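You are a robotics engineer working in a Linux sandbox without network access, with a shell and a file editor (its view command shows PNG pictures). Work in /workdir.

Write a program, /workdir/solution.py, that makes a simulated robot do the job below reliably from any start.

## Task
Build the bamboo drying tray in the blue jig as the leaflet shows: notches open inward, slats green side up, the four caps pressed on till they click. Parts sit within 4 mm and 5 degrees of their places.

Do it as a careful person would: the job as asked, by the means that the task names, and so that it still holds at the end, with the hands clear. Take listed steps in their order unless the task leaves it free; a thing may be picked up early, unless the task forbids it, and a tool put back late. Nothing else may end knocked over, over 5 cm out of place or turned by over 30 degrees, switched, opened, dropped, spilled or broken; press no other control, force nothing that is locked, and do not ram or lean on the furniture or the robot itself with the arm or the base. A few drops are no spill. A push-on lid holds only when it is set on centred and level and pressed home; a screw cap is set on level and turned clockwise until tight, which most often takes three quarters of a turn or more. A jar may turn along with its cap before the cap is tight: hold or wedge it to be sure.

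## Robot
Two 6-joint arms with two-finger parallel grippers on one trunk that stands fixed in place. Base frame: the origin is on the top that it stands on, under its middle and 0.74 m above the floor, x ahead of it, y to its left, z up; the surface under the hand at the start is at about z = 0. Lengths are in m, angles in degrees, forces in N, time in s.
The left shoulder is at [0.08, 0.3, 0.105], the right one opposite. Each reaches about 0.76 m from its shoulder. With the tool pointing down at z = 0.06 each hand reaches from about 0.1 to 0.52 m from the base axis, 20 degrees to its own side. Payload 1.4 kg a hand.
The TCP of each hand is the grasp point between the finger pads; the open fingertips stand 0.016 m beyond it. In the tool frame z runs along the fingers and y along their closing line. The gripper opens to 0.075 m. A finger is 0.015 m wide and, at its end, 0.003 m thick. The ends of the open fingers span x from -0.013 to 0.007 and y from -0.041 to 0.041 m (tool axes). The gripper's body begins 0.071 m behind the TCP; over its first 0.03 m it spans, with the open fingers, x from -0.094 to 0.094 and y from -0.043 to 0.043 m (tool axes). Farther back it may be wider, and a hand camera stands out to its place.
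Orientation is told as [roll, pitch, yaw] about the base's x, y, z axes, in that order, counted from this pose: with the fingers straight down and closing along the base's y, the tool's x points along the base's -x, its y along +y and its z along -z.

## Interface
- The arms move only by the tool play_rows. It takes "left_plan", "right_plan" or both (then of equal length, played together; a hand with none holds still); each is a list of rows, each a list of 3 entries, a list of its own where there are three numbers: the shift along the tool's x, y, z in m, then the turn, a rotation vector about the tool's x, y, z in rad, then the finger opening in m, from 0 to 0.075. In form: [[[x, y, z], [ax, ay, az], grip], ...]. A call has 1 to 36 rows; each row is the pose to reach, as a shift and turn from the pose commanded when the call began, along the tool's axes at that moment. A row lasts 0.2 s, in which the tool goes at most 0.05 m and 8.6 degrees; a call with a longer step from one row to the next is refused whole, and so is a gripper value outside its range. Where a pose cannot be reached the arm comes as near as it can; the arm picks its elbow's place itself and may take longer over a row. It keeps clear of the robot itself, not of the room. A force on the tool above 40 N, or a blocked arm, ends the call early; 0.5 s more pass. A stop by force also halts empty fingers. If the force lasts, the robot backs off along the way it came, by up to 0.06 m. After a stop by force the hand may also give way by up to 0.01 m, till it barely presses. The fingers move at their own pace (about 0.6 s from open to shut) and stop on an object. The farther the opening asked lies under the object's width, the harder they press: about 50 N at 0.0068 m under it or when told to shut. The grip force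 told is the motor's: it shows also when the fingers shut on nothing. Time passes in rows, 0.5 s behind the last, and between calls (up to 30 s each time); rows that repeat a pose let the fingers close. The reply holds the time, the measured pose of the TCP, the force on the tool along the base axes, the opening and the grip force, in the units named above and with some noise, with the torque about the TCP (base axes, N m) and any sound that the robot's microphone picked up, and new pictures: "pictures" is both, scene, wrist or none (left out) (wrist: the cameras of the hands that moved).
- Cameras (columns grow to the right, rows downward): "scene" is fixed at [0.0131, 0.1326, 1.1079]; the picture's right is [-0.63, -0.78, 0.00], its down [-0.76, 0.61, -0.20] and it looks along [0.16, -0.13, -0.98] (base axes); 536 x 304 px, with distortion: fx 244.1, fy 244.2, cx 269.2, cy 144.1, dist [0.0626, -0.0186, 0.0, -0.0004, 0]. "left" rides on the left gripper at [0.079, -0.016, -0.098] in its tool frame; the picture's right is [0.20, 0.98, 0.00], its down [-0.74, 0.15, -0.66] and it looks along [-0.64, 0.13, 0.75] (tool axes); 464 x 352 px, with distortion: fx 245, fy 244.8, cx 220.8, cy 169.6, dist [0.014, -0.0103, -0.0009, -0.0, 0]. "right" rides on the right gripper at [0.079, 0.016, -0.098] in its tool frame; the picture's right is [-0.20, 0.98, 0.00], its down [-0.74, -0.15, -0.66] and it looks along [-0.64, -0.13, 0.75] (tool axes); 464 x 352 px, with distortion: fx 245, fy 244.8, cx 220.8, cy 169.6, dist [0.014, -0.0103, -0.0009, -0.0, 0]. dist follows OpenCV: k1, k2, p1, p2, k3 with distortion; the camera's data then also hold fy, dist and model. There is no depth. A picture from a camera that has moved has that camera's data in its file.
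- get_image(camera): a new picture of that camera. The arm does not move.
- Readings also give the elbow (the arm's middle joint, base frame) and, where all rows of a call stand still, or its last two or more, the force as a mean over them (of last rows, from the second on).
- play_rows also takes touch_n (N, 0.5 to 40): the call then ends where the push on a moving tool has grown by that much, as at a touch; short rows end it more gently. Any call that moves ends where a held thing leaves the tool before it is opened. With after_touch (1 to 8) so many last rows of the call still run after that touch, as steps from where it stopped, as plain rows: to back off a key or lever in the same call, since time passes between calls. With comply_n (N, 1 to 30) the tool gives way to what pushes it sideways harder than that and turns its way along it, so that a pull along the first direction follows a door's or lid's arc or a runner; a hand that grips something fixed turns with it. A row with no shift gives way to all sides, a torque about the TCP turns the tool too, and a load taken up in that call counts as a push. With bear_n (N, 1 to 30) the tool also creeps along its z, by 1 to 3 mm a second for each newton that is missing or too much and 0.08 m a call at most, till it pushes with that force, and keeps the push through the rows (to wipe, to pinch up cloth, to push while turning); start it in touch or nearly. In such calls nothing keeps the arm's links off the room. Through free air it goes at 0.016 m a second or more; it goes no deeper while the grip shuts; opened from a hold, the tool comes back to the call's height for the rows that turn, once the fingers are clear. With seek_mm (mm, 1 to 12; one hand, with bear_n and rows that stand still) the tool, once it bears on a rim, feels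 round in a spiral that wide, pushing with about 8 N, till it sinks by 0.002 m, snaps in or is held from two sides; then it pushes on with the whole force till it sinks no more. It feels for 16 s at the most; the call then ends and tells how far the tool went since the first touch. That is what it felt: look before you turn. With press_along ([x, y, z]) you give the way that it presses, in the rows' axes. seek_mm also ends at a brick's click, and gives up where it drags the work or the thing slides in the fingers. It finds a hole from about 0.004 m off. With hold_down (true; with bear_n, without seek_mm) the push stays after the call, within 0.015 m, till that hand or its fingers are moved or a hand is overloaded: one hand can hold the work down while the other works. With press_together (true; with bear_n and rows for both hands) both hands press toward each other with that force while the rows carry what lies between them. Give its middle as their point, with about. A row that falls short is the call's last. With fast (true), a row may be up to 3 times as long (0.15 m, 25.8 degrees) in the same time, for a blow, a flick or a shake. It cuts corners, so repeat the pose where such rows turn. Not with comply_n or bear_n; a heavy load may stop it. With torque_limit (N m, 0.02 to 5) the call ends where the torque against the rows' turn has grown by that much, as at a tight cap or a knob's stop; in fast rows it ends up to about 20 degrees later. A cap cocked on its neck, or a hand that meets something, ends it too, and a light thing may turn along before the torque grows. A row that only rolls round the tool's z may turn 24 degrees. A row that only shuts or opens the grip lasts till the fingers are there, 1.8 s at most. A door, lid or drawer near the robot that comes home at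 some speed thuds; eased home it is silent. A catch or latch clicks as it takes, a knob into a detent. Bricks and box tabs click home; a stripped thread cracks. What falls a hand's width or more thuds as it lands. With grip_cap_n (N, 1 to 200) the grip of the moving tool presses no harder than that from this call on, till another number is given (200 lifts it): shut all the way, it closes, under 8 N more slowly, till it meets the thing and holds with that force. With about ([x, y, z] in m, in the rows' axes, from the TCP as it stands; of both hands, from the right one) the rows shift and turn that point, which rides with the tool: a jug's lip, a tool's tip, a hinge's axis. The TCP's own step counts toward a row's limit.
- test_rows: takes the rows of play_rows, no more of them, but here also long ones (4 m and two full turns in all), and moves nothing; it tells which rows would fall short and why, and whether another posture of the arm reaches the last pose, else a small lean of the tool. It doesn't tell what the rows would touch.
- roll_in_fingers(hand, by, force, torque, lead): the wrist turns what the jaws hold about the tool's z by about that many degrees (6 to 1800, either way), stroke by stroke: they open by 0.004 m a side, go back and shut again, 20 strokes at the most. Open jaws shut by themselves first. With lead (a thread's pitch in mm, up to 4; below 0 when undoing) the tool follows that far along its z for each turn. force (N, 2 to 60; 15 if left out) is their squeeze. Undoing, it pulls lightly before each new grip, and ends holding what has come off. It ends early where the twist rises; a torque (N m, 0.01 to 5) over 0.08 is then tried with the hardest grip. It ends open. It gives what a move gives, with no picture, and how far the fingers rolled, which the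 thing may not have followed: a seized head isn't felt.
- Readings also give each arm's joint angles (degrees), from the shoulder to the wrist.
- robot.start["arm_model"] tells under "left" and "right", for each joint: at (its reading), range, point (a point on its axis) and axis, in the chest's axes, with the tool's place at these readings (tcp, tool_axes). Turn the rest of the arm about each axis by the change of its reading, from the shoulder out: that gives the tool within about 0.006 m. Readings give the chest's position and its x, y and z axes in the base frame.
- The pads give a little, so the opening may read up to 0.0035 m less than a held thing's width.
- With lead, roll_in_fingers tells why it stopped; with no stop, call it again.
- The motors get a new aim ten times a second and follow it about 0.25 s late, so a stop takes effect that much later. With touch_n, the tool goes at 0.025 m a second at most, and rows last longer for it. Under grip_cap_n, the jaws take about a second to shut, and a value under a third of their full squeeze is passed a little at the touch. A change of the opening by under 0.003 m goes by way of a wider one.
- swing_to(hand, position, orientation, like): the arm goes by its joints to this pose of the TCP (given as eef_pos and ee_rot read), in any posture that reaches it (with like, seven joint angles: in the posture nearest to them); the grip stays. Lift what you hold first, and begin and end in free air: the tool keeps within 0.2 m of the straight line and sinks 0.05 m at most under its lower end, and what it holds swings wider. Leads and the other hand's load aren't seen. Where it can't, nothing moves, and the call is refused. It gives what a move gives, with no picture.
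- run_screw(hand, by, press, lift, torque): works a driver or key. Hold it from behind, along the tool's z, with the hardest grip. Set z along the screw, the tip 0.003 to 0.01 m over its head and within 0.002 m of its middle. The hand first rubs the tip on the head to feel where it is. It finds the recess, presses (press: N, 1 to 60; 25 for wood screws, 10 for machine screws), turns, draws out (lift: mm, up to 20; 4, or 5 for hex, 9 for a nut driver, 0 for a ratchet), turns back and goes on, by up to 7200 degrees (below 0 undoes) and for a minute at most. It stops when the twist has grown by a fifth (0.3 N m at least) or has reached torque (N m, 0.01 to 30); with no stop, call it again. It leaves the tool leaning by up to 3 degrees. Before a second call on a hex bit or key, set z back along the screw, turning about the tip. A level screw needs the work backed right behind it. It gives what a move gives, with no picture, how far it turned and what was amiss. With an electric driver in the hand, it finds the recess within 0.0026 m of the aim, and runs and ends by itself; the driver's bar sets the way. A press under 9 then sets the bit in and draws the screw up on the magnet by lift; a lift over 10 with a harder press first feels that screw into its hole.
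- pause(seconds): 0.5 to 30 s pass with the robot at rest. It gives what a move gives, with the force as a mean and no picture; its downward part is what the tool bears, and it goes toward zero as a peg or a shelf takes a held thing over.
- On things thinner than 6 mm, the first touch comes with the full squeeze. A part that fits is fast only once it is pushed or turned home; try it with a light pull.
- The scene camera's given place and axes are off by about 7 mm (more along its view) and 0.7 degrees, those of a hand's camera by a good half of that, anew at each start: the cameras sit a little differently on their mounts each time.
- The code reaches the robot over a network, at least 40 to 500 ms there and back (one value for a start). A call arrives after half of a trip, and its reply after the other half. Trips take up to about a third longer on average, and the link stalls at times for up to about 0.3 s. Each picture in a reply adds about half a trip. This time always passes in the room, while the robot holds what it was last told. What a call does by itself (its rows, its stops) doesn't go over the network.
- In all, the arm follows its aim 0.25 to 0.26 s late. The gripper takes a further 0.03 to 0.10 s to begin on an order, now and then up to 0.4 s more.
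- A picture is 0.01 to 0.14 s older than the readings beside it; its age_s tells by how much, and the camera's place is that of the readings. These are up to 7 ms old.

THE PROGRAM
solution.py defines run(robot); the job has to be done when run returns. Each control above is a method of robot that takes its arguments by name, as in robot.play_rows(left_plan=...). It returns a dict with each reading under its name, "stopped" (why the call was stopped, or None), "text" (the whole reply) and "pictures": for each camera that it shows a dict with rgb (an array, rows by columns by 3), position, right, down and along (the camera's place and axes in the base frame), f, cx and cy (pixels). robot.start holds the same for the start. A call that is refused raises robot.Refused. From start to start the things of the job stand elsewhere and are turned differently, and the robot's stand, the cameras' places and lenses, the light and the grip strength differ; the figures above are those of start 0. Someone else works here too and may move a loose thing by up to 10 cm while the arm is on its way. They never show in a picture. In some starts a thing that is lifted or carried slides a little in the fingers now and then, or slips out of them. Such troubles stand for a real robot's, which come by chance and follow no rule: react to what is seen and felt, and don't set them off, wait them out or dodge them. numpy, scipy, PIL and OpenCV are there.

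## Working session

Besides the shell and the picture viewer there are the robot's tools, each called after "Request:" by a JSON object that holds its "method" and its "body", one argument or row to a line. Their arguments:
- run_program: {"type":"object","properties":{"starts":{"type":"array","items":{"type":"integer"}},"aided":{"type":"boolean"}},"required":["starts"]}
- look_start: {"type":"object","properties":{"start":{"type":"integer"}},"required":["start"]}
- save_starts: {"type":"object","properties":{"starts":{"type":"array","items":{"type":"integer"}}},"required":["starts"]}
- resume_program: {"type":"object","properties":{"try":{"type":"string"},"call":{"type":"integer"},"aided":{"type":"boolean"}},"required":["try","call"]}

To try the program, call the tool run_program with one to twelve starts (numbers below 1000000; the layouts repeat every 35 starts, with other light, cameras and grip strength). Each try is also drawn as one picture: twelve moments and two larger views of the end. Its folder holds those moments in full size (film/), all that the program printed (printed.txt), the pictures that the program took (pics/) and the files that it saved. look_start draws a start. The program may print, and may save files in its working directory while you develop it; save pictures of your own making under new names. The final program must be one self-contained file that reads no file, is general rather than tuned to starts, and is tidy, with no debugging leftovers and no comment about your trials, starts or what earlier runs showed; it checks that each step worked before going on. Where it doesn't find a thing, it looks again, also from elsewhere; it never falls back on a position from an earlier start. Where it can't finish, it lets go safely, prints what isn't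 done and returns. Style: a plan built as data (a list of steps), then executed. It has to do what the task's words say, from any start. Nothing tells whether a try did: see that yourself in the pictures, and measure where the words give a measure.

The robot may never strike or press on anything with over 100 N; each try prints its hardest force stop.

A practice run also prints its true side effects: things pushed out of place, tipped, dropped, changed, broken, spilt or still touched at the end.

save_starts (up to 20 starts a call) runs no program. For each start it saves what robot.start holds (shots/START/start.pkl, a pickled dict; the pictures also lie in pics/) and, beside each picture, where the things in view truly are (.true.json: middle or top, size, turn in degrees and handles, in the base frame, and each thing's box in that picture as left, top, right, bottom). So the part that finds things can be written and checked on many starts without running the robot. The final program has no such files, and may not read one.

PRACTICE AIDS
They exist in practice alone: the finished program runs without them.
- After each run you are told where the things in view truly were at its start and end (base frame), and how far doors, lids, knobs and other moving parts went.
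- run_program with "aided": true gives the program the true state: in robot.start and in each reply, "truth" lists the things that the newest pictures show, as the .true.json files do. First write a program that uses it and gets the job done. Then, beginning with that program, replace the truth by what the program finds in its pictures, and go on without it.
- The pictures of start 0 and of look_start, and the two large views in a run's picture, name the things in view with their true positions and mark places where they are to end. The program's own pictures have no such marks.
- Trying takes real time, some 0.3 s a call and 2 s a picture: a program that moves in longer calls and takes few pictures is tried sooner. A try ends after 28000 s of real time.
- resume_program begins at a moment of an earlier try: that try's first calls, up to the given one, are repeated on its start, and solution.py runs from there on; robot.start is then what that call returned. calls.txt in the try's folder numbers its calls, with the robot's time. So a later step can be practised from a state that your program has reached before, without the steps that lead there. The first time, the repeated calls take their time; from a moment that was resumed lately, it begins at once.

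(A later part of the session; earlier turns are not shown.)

```bash
cd /workdir; cat src/f_room.py
```

```text
# ---------------------------------------------------------------- room for the hands

def finger_points():
    """Points on a finger's lower end, y from its jaw outward."""
    points = []
    for z in np.array([14.9, 12, 9, 5, 0, -6, -12]) * MM:
        x0, x1, inner, outer = (np.interp(-z, -FINGER[:, 0], FINGER[:, k]) for k in range(1, 5))
        points += [(x, y, z) for x in np.linspace(x0, x1, int((x1 - x0) / (4 * MM)) + 2) for y in (inner, outer)]
    return np.array(points)


def body_points():
    """Points on the rest of the hand: the camera, the fingers' roots, the palm and the wrist."""
    camera = product((0.068, 0.09), (-0.03, -0.015, 0, 0.015, 0.03), (-0.09, -0.11))
    roots = [(x, s * (0.015 + np.interp(-z, -FINGER[:, 0], FINGER[:, 4])), z) for z in (-0.025, -0.04, -0.055)
             for x in np.linspace(np.interp(-z, -FINGER[:, 0], FINGER[:, 1]), 0.006, 6) for s in (-1, 0, 1)]
    palm = product(np.linspace(-0.094, 0.006, 8), np.linspace(-0.043, 0.043, 7), [-0.066])
    wrist = product((-0.08, -0.044, -0.01), (-0.035, 0, 0.035), (-0.13, -0.2))
    return np.array([*camera, *roots, *palm, (0.01, 0, -0.11), (0.025, 0, -0.11), (0.045, 0, -0.11), *wrist])


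FINGER_POINTS, BODY_POINTS = finger_points(), body_points()
BODY_CORNERS = BODY_POINTS[ConvexHull(BODY_POINTS).vertices]
FEET = [(lathe(0, [(0.045, 0), (0.045, 0.16)], HAND), foot * [1, 1, 0]) for foot in SHOULDER.values()]
FEET += [(lathe(0, [(0.06, 0), (0.06, 0.7)], HAND), TRUNK[0])]


def jaw_points(opening):
    return np.vstack([(FINGER_POINTS + [0, opening / 2, 0]) * [1, s, 1] for s in (1, -1)])


class Room:
    """The robot's feet and the parts that lie about, but for one or only one: as solids, and as heights."""

    def __init__(self, belief, without=None, only=None, feet=FEET):
        base = belief.arms["right"].base_pose()
        parts = [part for part in ([only] if only else belief.parts) if part is not without and not part.holder]
        placed = [(solid, part.pose) for part in parts for solid in part.form.shape.solids]
        placed += [(solid, base @ pose(foot)) for solid, foot in feet]
        self.solids = [(apply(T, solid.corners), solid.bounds @ inverse(T)) for solid, T in placed]
        self.height = np.zeros(CELLS, np.float32)
        for corners, _ in sorted(self.solids, key=lambda solid: solid[0][:, 2].max()):
            cover(self.height, corners, float(corners[:, 2].max()))
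        self.wide = grown(self.height, 8 * MM)

    def gap(self, poses, points):
        """The least height of these points over what lies under them or close beside."""
        world = apply(poses, points)
        return (world[..., 2] - self.wide[cells_of(world)]).min(-1)

    def clearance(self, poses, points, enough=0.01):
        """The least distance of these points from any solid; below zero inside one."""
        world = apply(poses, points)
        least, low, high = np.full(len(world), enough), world.min(1) - enough, world.max(1) + enough
        for corners, planes in self.solids:
            near = ((corners.max(0) > low) & (corners.min(0) < high)).all(1)
            if near.any():
                least[near] = np.minimum(least[near], (world[near] @ planes[:, :3].T + planes[:, 3]).max(-1).min(-1))
        return least

    def resting(self, form, T):
        """How a part comes to rest if it is let down over this place."""
        T, half = levelled(T, 0), form.length / 2 - 3 * MM
        along, slopes = np.linspace(-half, half, 60), np.linspace(-0.4, 0.4, 161) * (form.kind != "cap")
        heights = self.height[cells_of(apply(T, along[:, None] * [1, 0, 0]))]
        middles = (heights - slopes[:, None] * along).max(1) + 1e-4 * np.abs(slopes)
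        return raised(T, middles.min()) @ pose(axes=turn((0, -np.arctan(slopes[middles.argmin()]), 0)))


def risk(foreign, poses, points=BODY_CORNERS):
    """How deep these points may reach into foreign things, with a margin."""
    world = apply(poses, points)
    height = foreign[cells_of(world)]
    return ((height > 0) * np.maximum(height + 0.02 - world[..., 2], 0)).max(-1)


# ---------------------------------------------------------------- choosing grasps

OPEN = 0.075
NEVER, RELAY_COST, DRAG_COST = 1000.0, 3.0, 9.0
PAD = np.array([0.0005, 0, 0.009])
SIGHT = np.linspace([0.079, 0, -0.098], PAD, 30)
TIP_HEIGHT = {"batten": 3 * MM, "rail": 2.5 * MM, "slat": 2 * MM, "strip": 2 * MM, "cap": 4 * MM}


def tilted(tilt):
    """Tool axes with the camera looking along +x and the fingers leaning that way."""
    return pose(axes=turn((0, -tilt, 0)) @ TOOL_DOWN)


def pivot(degrees):
    """A turn about the pads, in the tool's frame."""
    return about(PAD, (0, degrees * DEG, 0))


@cache
class Grasps:
    """The ways to hold a part of some form, as poses of the tool in the part's frame."""

    def __init__(self, form):
        half, rows = form.length / 2, []
        behind, tilts = [half], [-15, 0, 10, 20, 28, 36, 42, 47, 51]
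        if form.kind == "cap":
            tilts += [54] + [-25, -35] * form.tipped
        else:
            behind = np.r_[0.011, np.arange(0.02, half + 0.001, 0.0175), half + 0.02, 2 * half - 0.03]
        for tilt, back, way in product(tilts, behind, form.likes if form.round else (np.eye(4), HALF_TURN)):
            axes = tilted(tilt * DEG)
            height = max(TIP_HEIGHT[form.kind] - apply(axes, FINGER_POINTS)[:, 2].min(),
                         3 * MM - apply(axes, BODY_POINTS)[:, 2].min())
            tool = pose((back - half - apply(axes, [PAD])[0, 0], 0, height)) @ axes
            # The camera should see the part's near end while the part is fitted.
            end = inverse(tool) @ [-half, 0, form.height, 1]
            hidden = np.arctan2(0.079 - end[0], end[2] + 0.098) < 9 * DEG
            carry = 0.3 * (abs(back - half) / 0.06) ** 2 + ((tilt - 18) / 45) ** 2 + (back < 0.02 < half)
            fitting = 2.5 * hidden + (max(tilt - (15 if form.round else 25), 0) / 10) ** 2 + (max(10 - tilt, 0) / 20) ** 2
            rows.append((way @ tool, apply(way, [[back - half, 0, 0]])[0], carry, fitting + 3 * (back < 0.03 < half)))
        self.tools, self.points, self.carry, self.fitting = (np.array(column) for column in zip(*rows))


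@dataclass
class Move:
    """What is done with a part at one go: "fit", "lay", "tip" or "hand over" after a grasp;
    "drag" or "steady" with the shut fingertips."""
    way: str
    cost: float
    part: Part
    side: str
    tool: np.ndarray
    opening: float = 0.0
    target: np.ndarray = None


class Planner:
    """Finds the cheapest way to bring a part to its place, by way of resting places if need be."""

    def __init__(self, belief, foreign, bare, part):
        self.arms, self.foreign, self.bare = list(belief.arms.values()), foreign, bare
        self.part, self.form, self.grasps = part, part.form, Grasps(part.form)
        self.room, self.own = Room(belief, without=part), Room(belief, only=part)

    def reach_costs(self, tools):
        """For each arm and each pose of the tool: how awkward it is to get there."""
        costs = np.full((len(self.arms), *tools.shape[:-2]), 2 * NEVER)
        for cost, arm in zip(costs, self.arms):
            room = arm.joints(tools)[1] / DEG
            able = room > 2
            chosen = tools[able]
            above = arm.joints(raised(chosen, 0.04))[1] / DEG
            gap = self.room.gap(chosen, BODY_CORNERS)
            cost[able] = (np.maximum(1 - room[able] / 12, 0) ** 2 * 2 + np.clip(1 - above / 4, 0, 3) * 0.3
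                          + np.clip(1 - gap / 0.015, 0, 1) ** 2 * 3 + NEVER * (gap < MM) + 100 * risk(self.foreign, chosen))
        return costs

    def crowding(self, tools):
        """How tight it is round the fingers, with the least opening that suits and takes in nothing else."""
        openings = np.minimum(self.form.width + np.array([2, 4, 6, 9, 13, 20, 30, 42, 60]) * MM, OPEN)
        own, others = (np.array([room.clearance(tools, jaw_points(opening), 6 * MM) for opening in openings])
                       for room in (self.own, self.room))
        gaps = np.minimum(own, np.minimum.accumulate(others))
        gap, body = gaps.max(0), np.minimum(self.own.gap(tools, BODY_POINTS), self.room.gap(tools, BODY_POINTS))
        cost = 6 * (1 - gap / (6 * MM)) ** 4 + 3 * np.maximum(1 - body / 0.012, 0) ** 2
        if self.form.kind == "cap":
            cost += 5 * (self.room.clearance(tools, SIGHT) < 0)
        return cost + NEVER * ((gap < -MM) | (body < 0)), openings[gaps.argmax(0)]

    @cached_property
    def starts(self):
        """For each arm and grasp: its cost, the angle by which the part swings as the jaws shut, and their opening."""
        grasps, T = self.grasps, self.part.pose
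        best = np.full((len(self.arms), len(grasps.tools)), NEVER)
        swings, openings = np.zeros(best.shape), np.zeros(best.shape)
        for swing in np.array([0] if self.form.kind == "cap" else [0, -15, 15, -30, 30, -45, 45]) * DEG:
            swung, halfway = (np.array([T @ about(point, angle * UP) for point in grasps.points]) for angle in (swing, swing / 2))
            tools = swung @ grasps.tools
            cost = self.reach_costs(tools) + grasps.carry + (2.5 + abs(swing) / (20 * DEG)) * (swing != 0)
            for failed in self.part.failed:
                cost += 4 * np.exp(-(np.linalg.norm((tools - failed)[:, :3] * [2, 2, 2, 50], axis=(1, 2))) ** 2)
            able = (cost < best).any(0)
            if not able.any():
                continue
            crowding, opening = np.zeros((2, len(tools)))
            crowding[able], opening[able] = self.crowding(tools[able])
            if swing:
                outline = self.form.underside() + 5 * MM * UP
                for poses in (swung[able], halfway[able]):
                    crowding[able] += 4 * ((self.room.clearance(poses, outline) < MM) | (risk(self.foreign, poses, outline) > 0))
            better = (cost + crowding < best) & able
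            best, swings, openings = (np.where(better, new, old) for new, old in
                                      ((cost + crowding, best), (swing, swings), (opening, openings)))
        return best, swings, openings

    def goal_costs(self, goals):
        """For each arm, each of these poses and each grasp: the cost of fitting the part there."""
        tools = goals[:, None] @ self.grasps.tools
        costs = self.reach_costs(tools) + self.grasps.fitting
        if self.form.round:
            costs += [(arm.joints(tools)[0][..., 5] / (50 * DEG)) ** 2 for arm in self.arms]
        able = (costs < NEVER).any(0)
        if able.any():
            fingers = self.room.clearance(tools[able], jaw_points(self.form.width + 6 * MM))
            costs[:, able] += NEVER * (fingers < MM) + 3 * np.maximum(1 - self.room.gap(tools[able], BODY_POINTS) / 0.012, 0) ** 2
        return costs

    def held_costs(self, goals):
        """For each of these poses: the cost of fitting the part there as it is held."""
        k = np.linalg.norm(self.grasps.tools - inverse(self.part.own_pose()), axis=(1, 2)).argmin()
        return self.goal_costs(goals)[self.arms.index(self.part.holder), :, k]

    def resting_places(self):
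        """Poses on the table or on the jig where the part can lie with room round it, and how doubtful each is."""
        chance = np.random.default_rng(len(self.part.failed))
        spots = np.array([flat(*row) for row in chance.uniform([-0.2, -0.4, -np.pi], [0.27, 0.38, np.pi], (12000, 3))])
        cells = cells_of(apply(spots, self.form.underside(0.015, 0.022)))
        level = spots[:, 2, 3] = self.room.height[cells].max(1)
        middle = np.abs(apply(spots, self.form.corners() * [0.5, 1, 0])[..., :2]) < [0.09, 0.11]
        on_jig = (np.abs(level - JIG_TOP) < 0.1 * MM) & middle.all((1, 2))
        unknown = np.where(on_jig, 0, 1 - self.bare[cells].mean(1))
        doubt = 3 * (unknown > 0) + 30 * unknown + NEVER * (~on_jig & (level > 0) | (self.foreign[cells].max(1) > 0))
        best = np.argsort(doubt, kind="stable")[:900]
        return spots[best], doubt[best]

    def move(self, way, onward, targets=None):
        """The cheapest grasp, given what each arm and grasp costs from there on and where it brings the part."""
        costs, swings, openings = self.starts
        arm, k = at = np.unravel_index((costs + onward).argmin(), costs.shape)
        tool = about(self.grasps.points[k], swings[at] * UP) @ self.grasps.tools[k]
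        return Move(np.broadcast_to(way, costs.shape)[at], (costs + onward)[at], self.part, self.arms[arm].side, tool,
                    openings[at], None if targets is None else targets[at])

    def barred(self, side):
        """A cost for each arm that rules out all but this one, if one is named."""
        return np.array([[NEVER * (side not in (None, arm.side))] for arm in self.arms])

    def move_to(self, goals, side=None):
        """The first move on the way to any of these poses, where the hand on this side is to fit the part."""
        if not self.form.tipped:
            way, costs = "fit", self.goal_costs(goals) + self.barred(side)[:, None]
        elif self.form.kind == "cap":
            way, (goals, costs) = "tip", self.tipping()
        else:
            return self.hand_over()
        onward, targets, ways = costs.min(1), goals[costs.argmin(1)], np.full(costs[:, 0].shape, way)
        if (self.starts[0] + onward).min() > RELAY_COST + 1.5 and self.starts[0].min() < NEVER:
            spots, doubt = self.resting_places()
            rest = self.reach_costs(spots[:, None] @ self.grasps.tools)
            for _ in range(2):
                from_spot = (rest + (onward + self.grasps.carry)[:, None]).min((0, 2)) + doubt + RELAY_COST
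                by_spot = rest + from_spot[:, None]
                better = by_spot.min(1) < onward
                onward, ways[better], targets[better] = np.minimum(onward, by_spot.min(1)), "lay", spots[by_spot.argmin(1)[better]]
        return self.move(ways, onward, targets)

    def aside(self, goals):
        """Where to lay down the part that is held, to take it again; and the pivot that the hand needs for that."""
        spots, doubt = self.resting_places()
        onward = np.zeros((2, 1)) if self.form.tipped else self.goal_costs(goals).min(1)
        rest = self.reach_costs(spots[:, None] @ self.grasps.tools) + self.grasps.carry
        doubt += np.minimum((rest + onward[:, None]).min((0, 2)), rest.min((0, 2)) + 2 * RELAY_COST)
        doubt += 3 * np.linalg.norm(spots[:, :3, 3] - self.part.pose[:3, 3], axis=1)
        leans = np.array([0, -8, 8, -16, 16, -28, 28])
        tools = spots[:, None] @ inverse(self.part.own_pose()) @ np.array([pivot(lean) for lean in leans])
        costs = self.reach_costs(tools)[self.arms.index(self.part.holder)] + doubt[:, None] + np.abs(leans) / 2
        spot, lean = np.unravel_index(costs.argmin(), costs.shape)
        return spots[spot], leans[lean]

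    def tipping(self):
        """Poses in which a cap is pitched so far that it falls on its next face, and the costs of setting it there."""
        spots, doubt = self.resting_places()
        pitched = pose(axes=turn((0, -62 * DEG, 0)))
        targets = spots @ raised(pitched, MM - apply(pitched, self.form.corners())[:, 2].min())
        doubt += 5 * np.linalg.norm(spots[:, :2, 3], axis=1)
        return targets, self.reach_costs(targets[:, None] @ self.grasps.tools) + doubt[:, None]

    def meeting(self, giver, held):
        """How the other hand takes the part over so that it holds it upright: the cost, the giver's pose, the grasp."""
        upright, held = UPRIGHT[self.form.kind], held @ self.form.upright
        grasps, first = Grasps(upright), self.arms.index(giver)
        theirs = np.vstack([jaw_points(upright.width), jaw_points(upright.width + 0.03), BODY_POINTS])
        mine = cKDTree(np.vstack([jaw_points(self.form.width), jaw_points(self.form.width + 0.02), BODY_POINTS]))
        apart = mine.query(apply(held @ grasps.tools, theirs))[0].min(1)
        rows = np.random.default_rng(0).uniform([0.24, -0.05, 0.16, -180, -15, -180], [0.4, 0.05, 0.22, 180, 15, 180], (5000, 6))
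        places = np.tile(np.eye(4), (len(rows), 1, 1))
        places[:, :3, 3], places[:, :3, :3] = rows[:, :3], Rotation.from_euler("xyz", rows[:, 3:], degrees=True).as_matrix()

        def cost(number, tools):
            """Each hand should point toward the other's side."""
            inward = -np.sign(SHOULDER[self.arms[number].side][1]) * tools[..., 1, 2]
            return self.reach_costs(giver.base_pose() @ tools)[number] + 20 * np.maximum(0.6 - inward, 0)

        giving = cost(first, places @ inverse(held))
        best = np.argsort(giving)[:300]
        costs = (giving[best, None] + cost(1 - first, places[best, None] @ grasps.tools) + grasps.carry
                 + 8 * np.maximum(1 - apart / 0.03, 0) ** 2 + NEVER * (apart < 0.01))
        place, k = np.unravel_index(costs.argmin(), costs.shape)
        return costs.min(), giver.base_pose() @ places[best[place]] @ inverse(held), grasps.tools[k]

    def hand_over(self):
        """The move that takes a tipped part so that the other hand can take it over."""
        costs = self.starts[0]
        onward = np.full(costs.shape, NEVER)
        for arm, k in zip(*np.unravel_index(np.argsort(costs, axis=None)[:24], costs.shape)):
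            if costs[arm, k] < (costs + onward).min() - 1:
                onward[arm, k] = self.meeting(self.arms[arm], inverse(self.grasps.tools[k]))[0]
        return self.move("hand over", onward)

    def touch(self, way, tools, costs):
        """The cheapest move that sets the shut fingertips on the part, with one of these poses of the tool."""
        world = self.part.pose @ tools
        body = np.minimum(self.own.gap(world, BODY_POINTS), self.room.gap(world, BODY_POINTS))
        costs = costs + self.reach_costs(world) + 3 * np.maximum(1 - body / 0.012, 0) ** 2
        costs += NEVER * (self.room.clearance(world, jaw_points(0)) < 0)
        arm, k = at = np.unravel_index(costs.argmin(), costs.shape)
        return Move(way, costs[at], self.part, self.arms[arm].side, tools[k])

    def steady(self, side, other):
        """The move with which the hand on this side holds a strip down, well away from the other hand's pose."""
        tips, shifts = Grasps(UPRIGHT["cap"]), np.array([-0.09, -0.06, -0.03, 0.03, 0.06, 0.09])
        tools = np.vstack([pose((x, 0, self.form.height - TIP_HEIGHT["cap"])) @ tips.tools for x in shifts])
        world = self.part.pose @ tools
        apart = cKDTree(apply(other, BODY_POINTS)).query(apply(world, BODY_CORNERS))[0].min(1)
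        costs = np.tile(tips.carry, len(shifts)) + 10 * np.maximum(1 - apart / 0.12, 0) ** 2 + NEVER * (apart < 0.04)
        return self.touch("steady", tools, costs + 8 * (0.3 - np.linalg.norm(world[:, :2, 3] - other[:2, 3], axis=1)) + self.barred(side))

    def drag(self):
        """The move that draws the part out of a tight spot, under the shut fingertips."""
        tools = raised(self.grasps.tools, self.form.height - TIP_HEIGHT[self.form.kind])
        move, T, outline = self.touch("drag", tools, 5 * self.grasps.carry), self.part.pose, self.form.underside() + 5 * MM * UP
        ways = 0.03 * UPRIGHT["cap"].likes[:, :3, 0]
        room = sum(self.room.clearance(np.array([pose(share * way) @ T for way in ways]), outline, 0.03) for share in (0.3, 0.6, 1))
        move.target = pose(ways[room.argmax()]) @ T
        return move
```

```bash
cd /workdir; grep -h -E "!!|While|Traceback|Error|Not done" tmp/f2.txt tmp/f5.txt | head -20; ls dev/cfg.json; cat solution.py; rm -rf tmp/src_018; cp -r src tmp/src_018; df -h /workdir | tail -1; du -sh runs; free -m
```

```text
!! EVENT ['drop', '3', '1'] rail
While trying to fit the rail at x = +0.072, y = +0.000 of the jig: the right arm was stopped: left the tool
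While trying to fit the rail at x = +0.072, y = +0.000 of the jig: the rail has slipped out of the fingers
!! EVENT ['slide', '8'] rail
While trying to fit the rail at x = -0.072, y = +0.000 of the jig: the rail does not sit in the fingers as it was taken
!! EVENT ['drop', '17', '1'] slat
While trying to fit the slat at x = +0.000, y = +0.054 of the jig: the left arm was stopped: left the tool
While trying to fit the slat at x = +0.000, y = +0.054 of the jig: the slat has slipped out of the fingers
import os;os.environ['OPENBLAS_NUM_THREADS']='1'
import sys; sys.path.insert(0,'/workdir/dev')
import harness
def run(robot): harness.run(robot)
/dev/vda        252G  6.9G   75G   9% /
5.2G	runs
               total        used        free      shared  buff/cache   available
Mem:            3984         334        3506          13         377        3650
Swap:              0           0           0
ls: cannot access 'dev/cfg.json': No such file or directory
```

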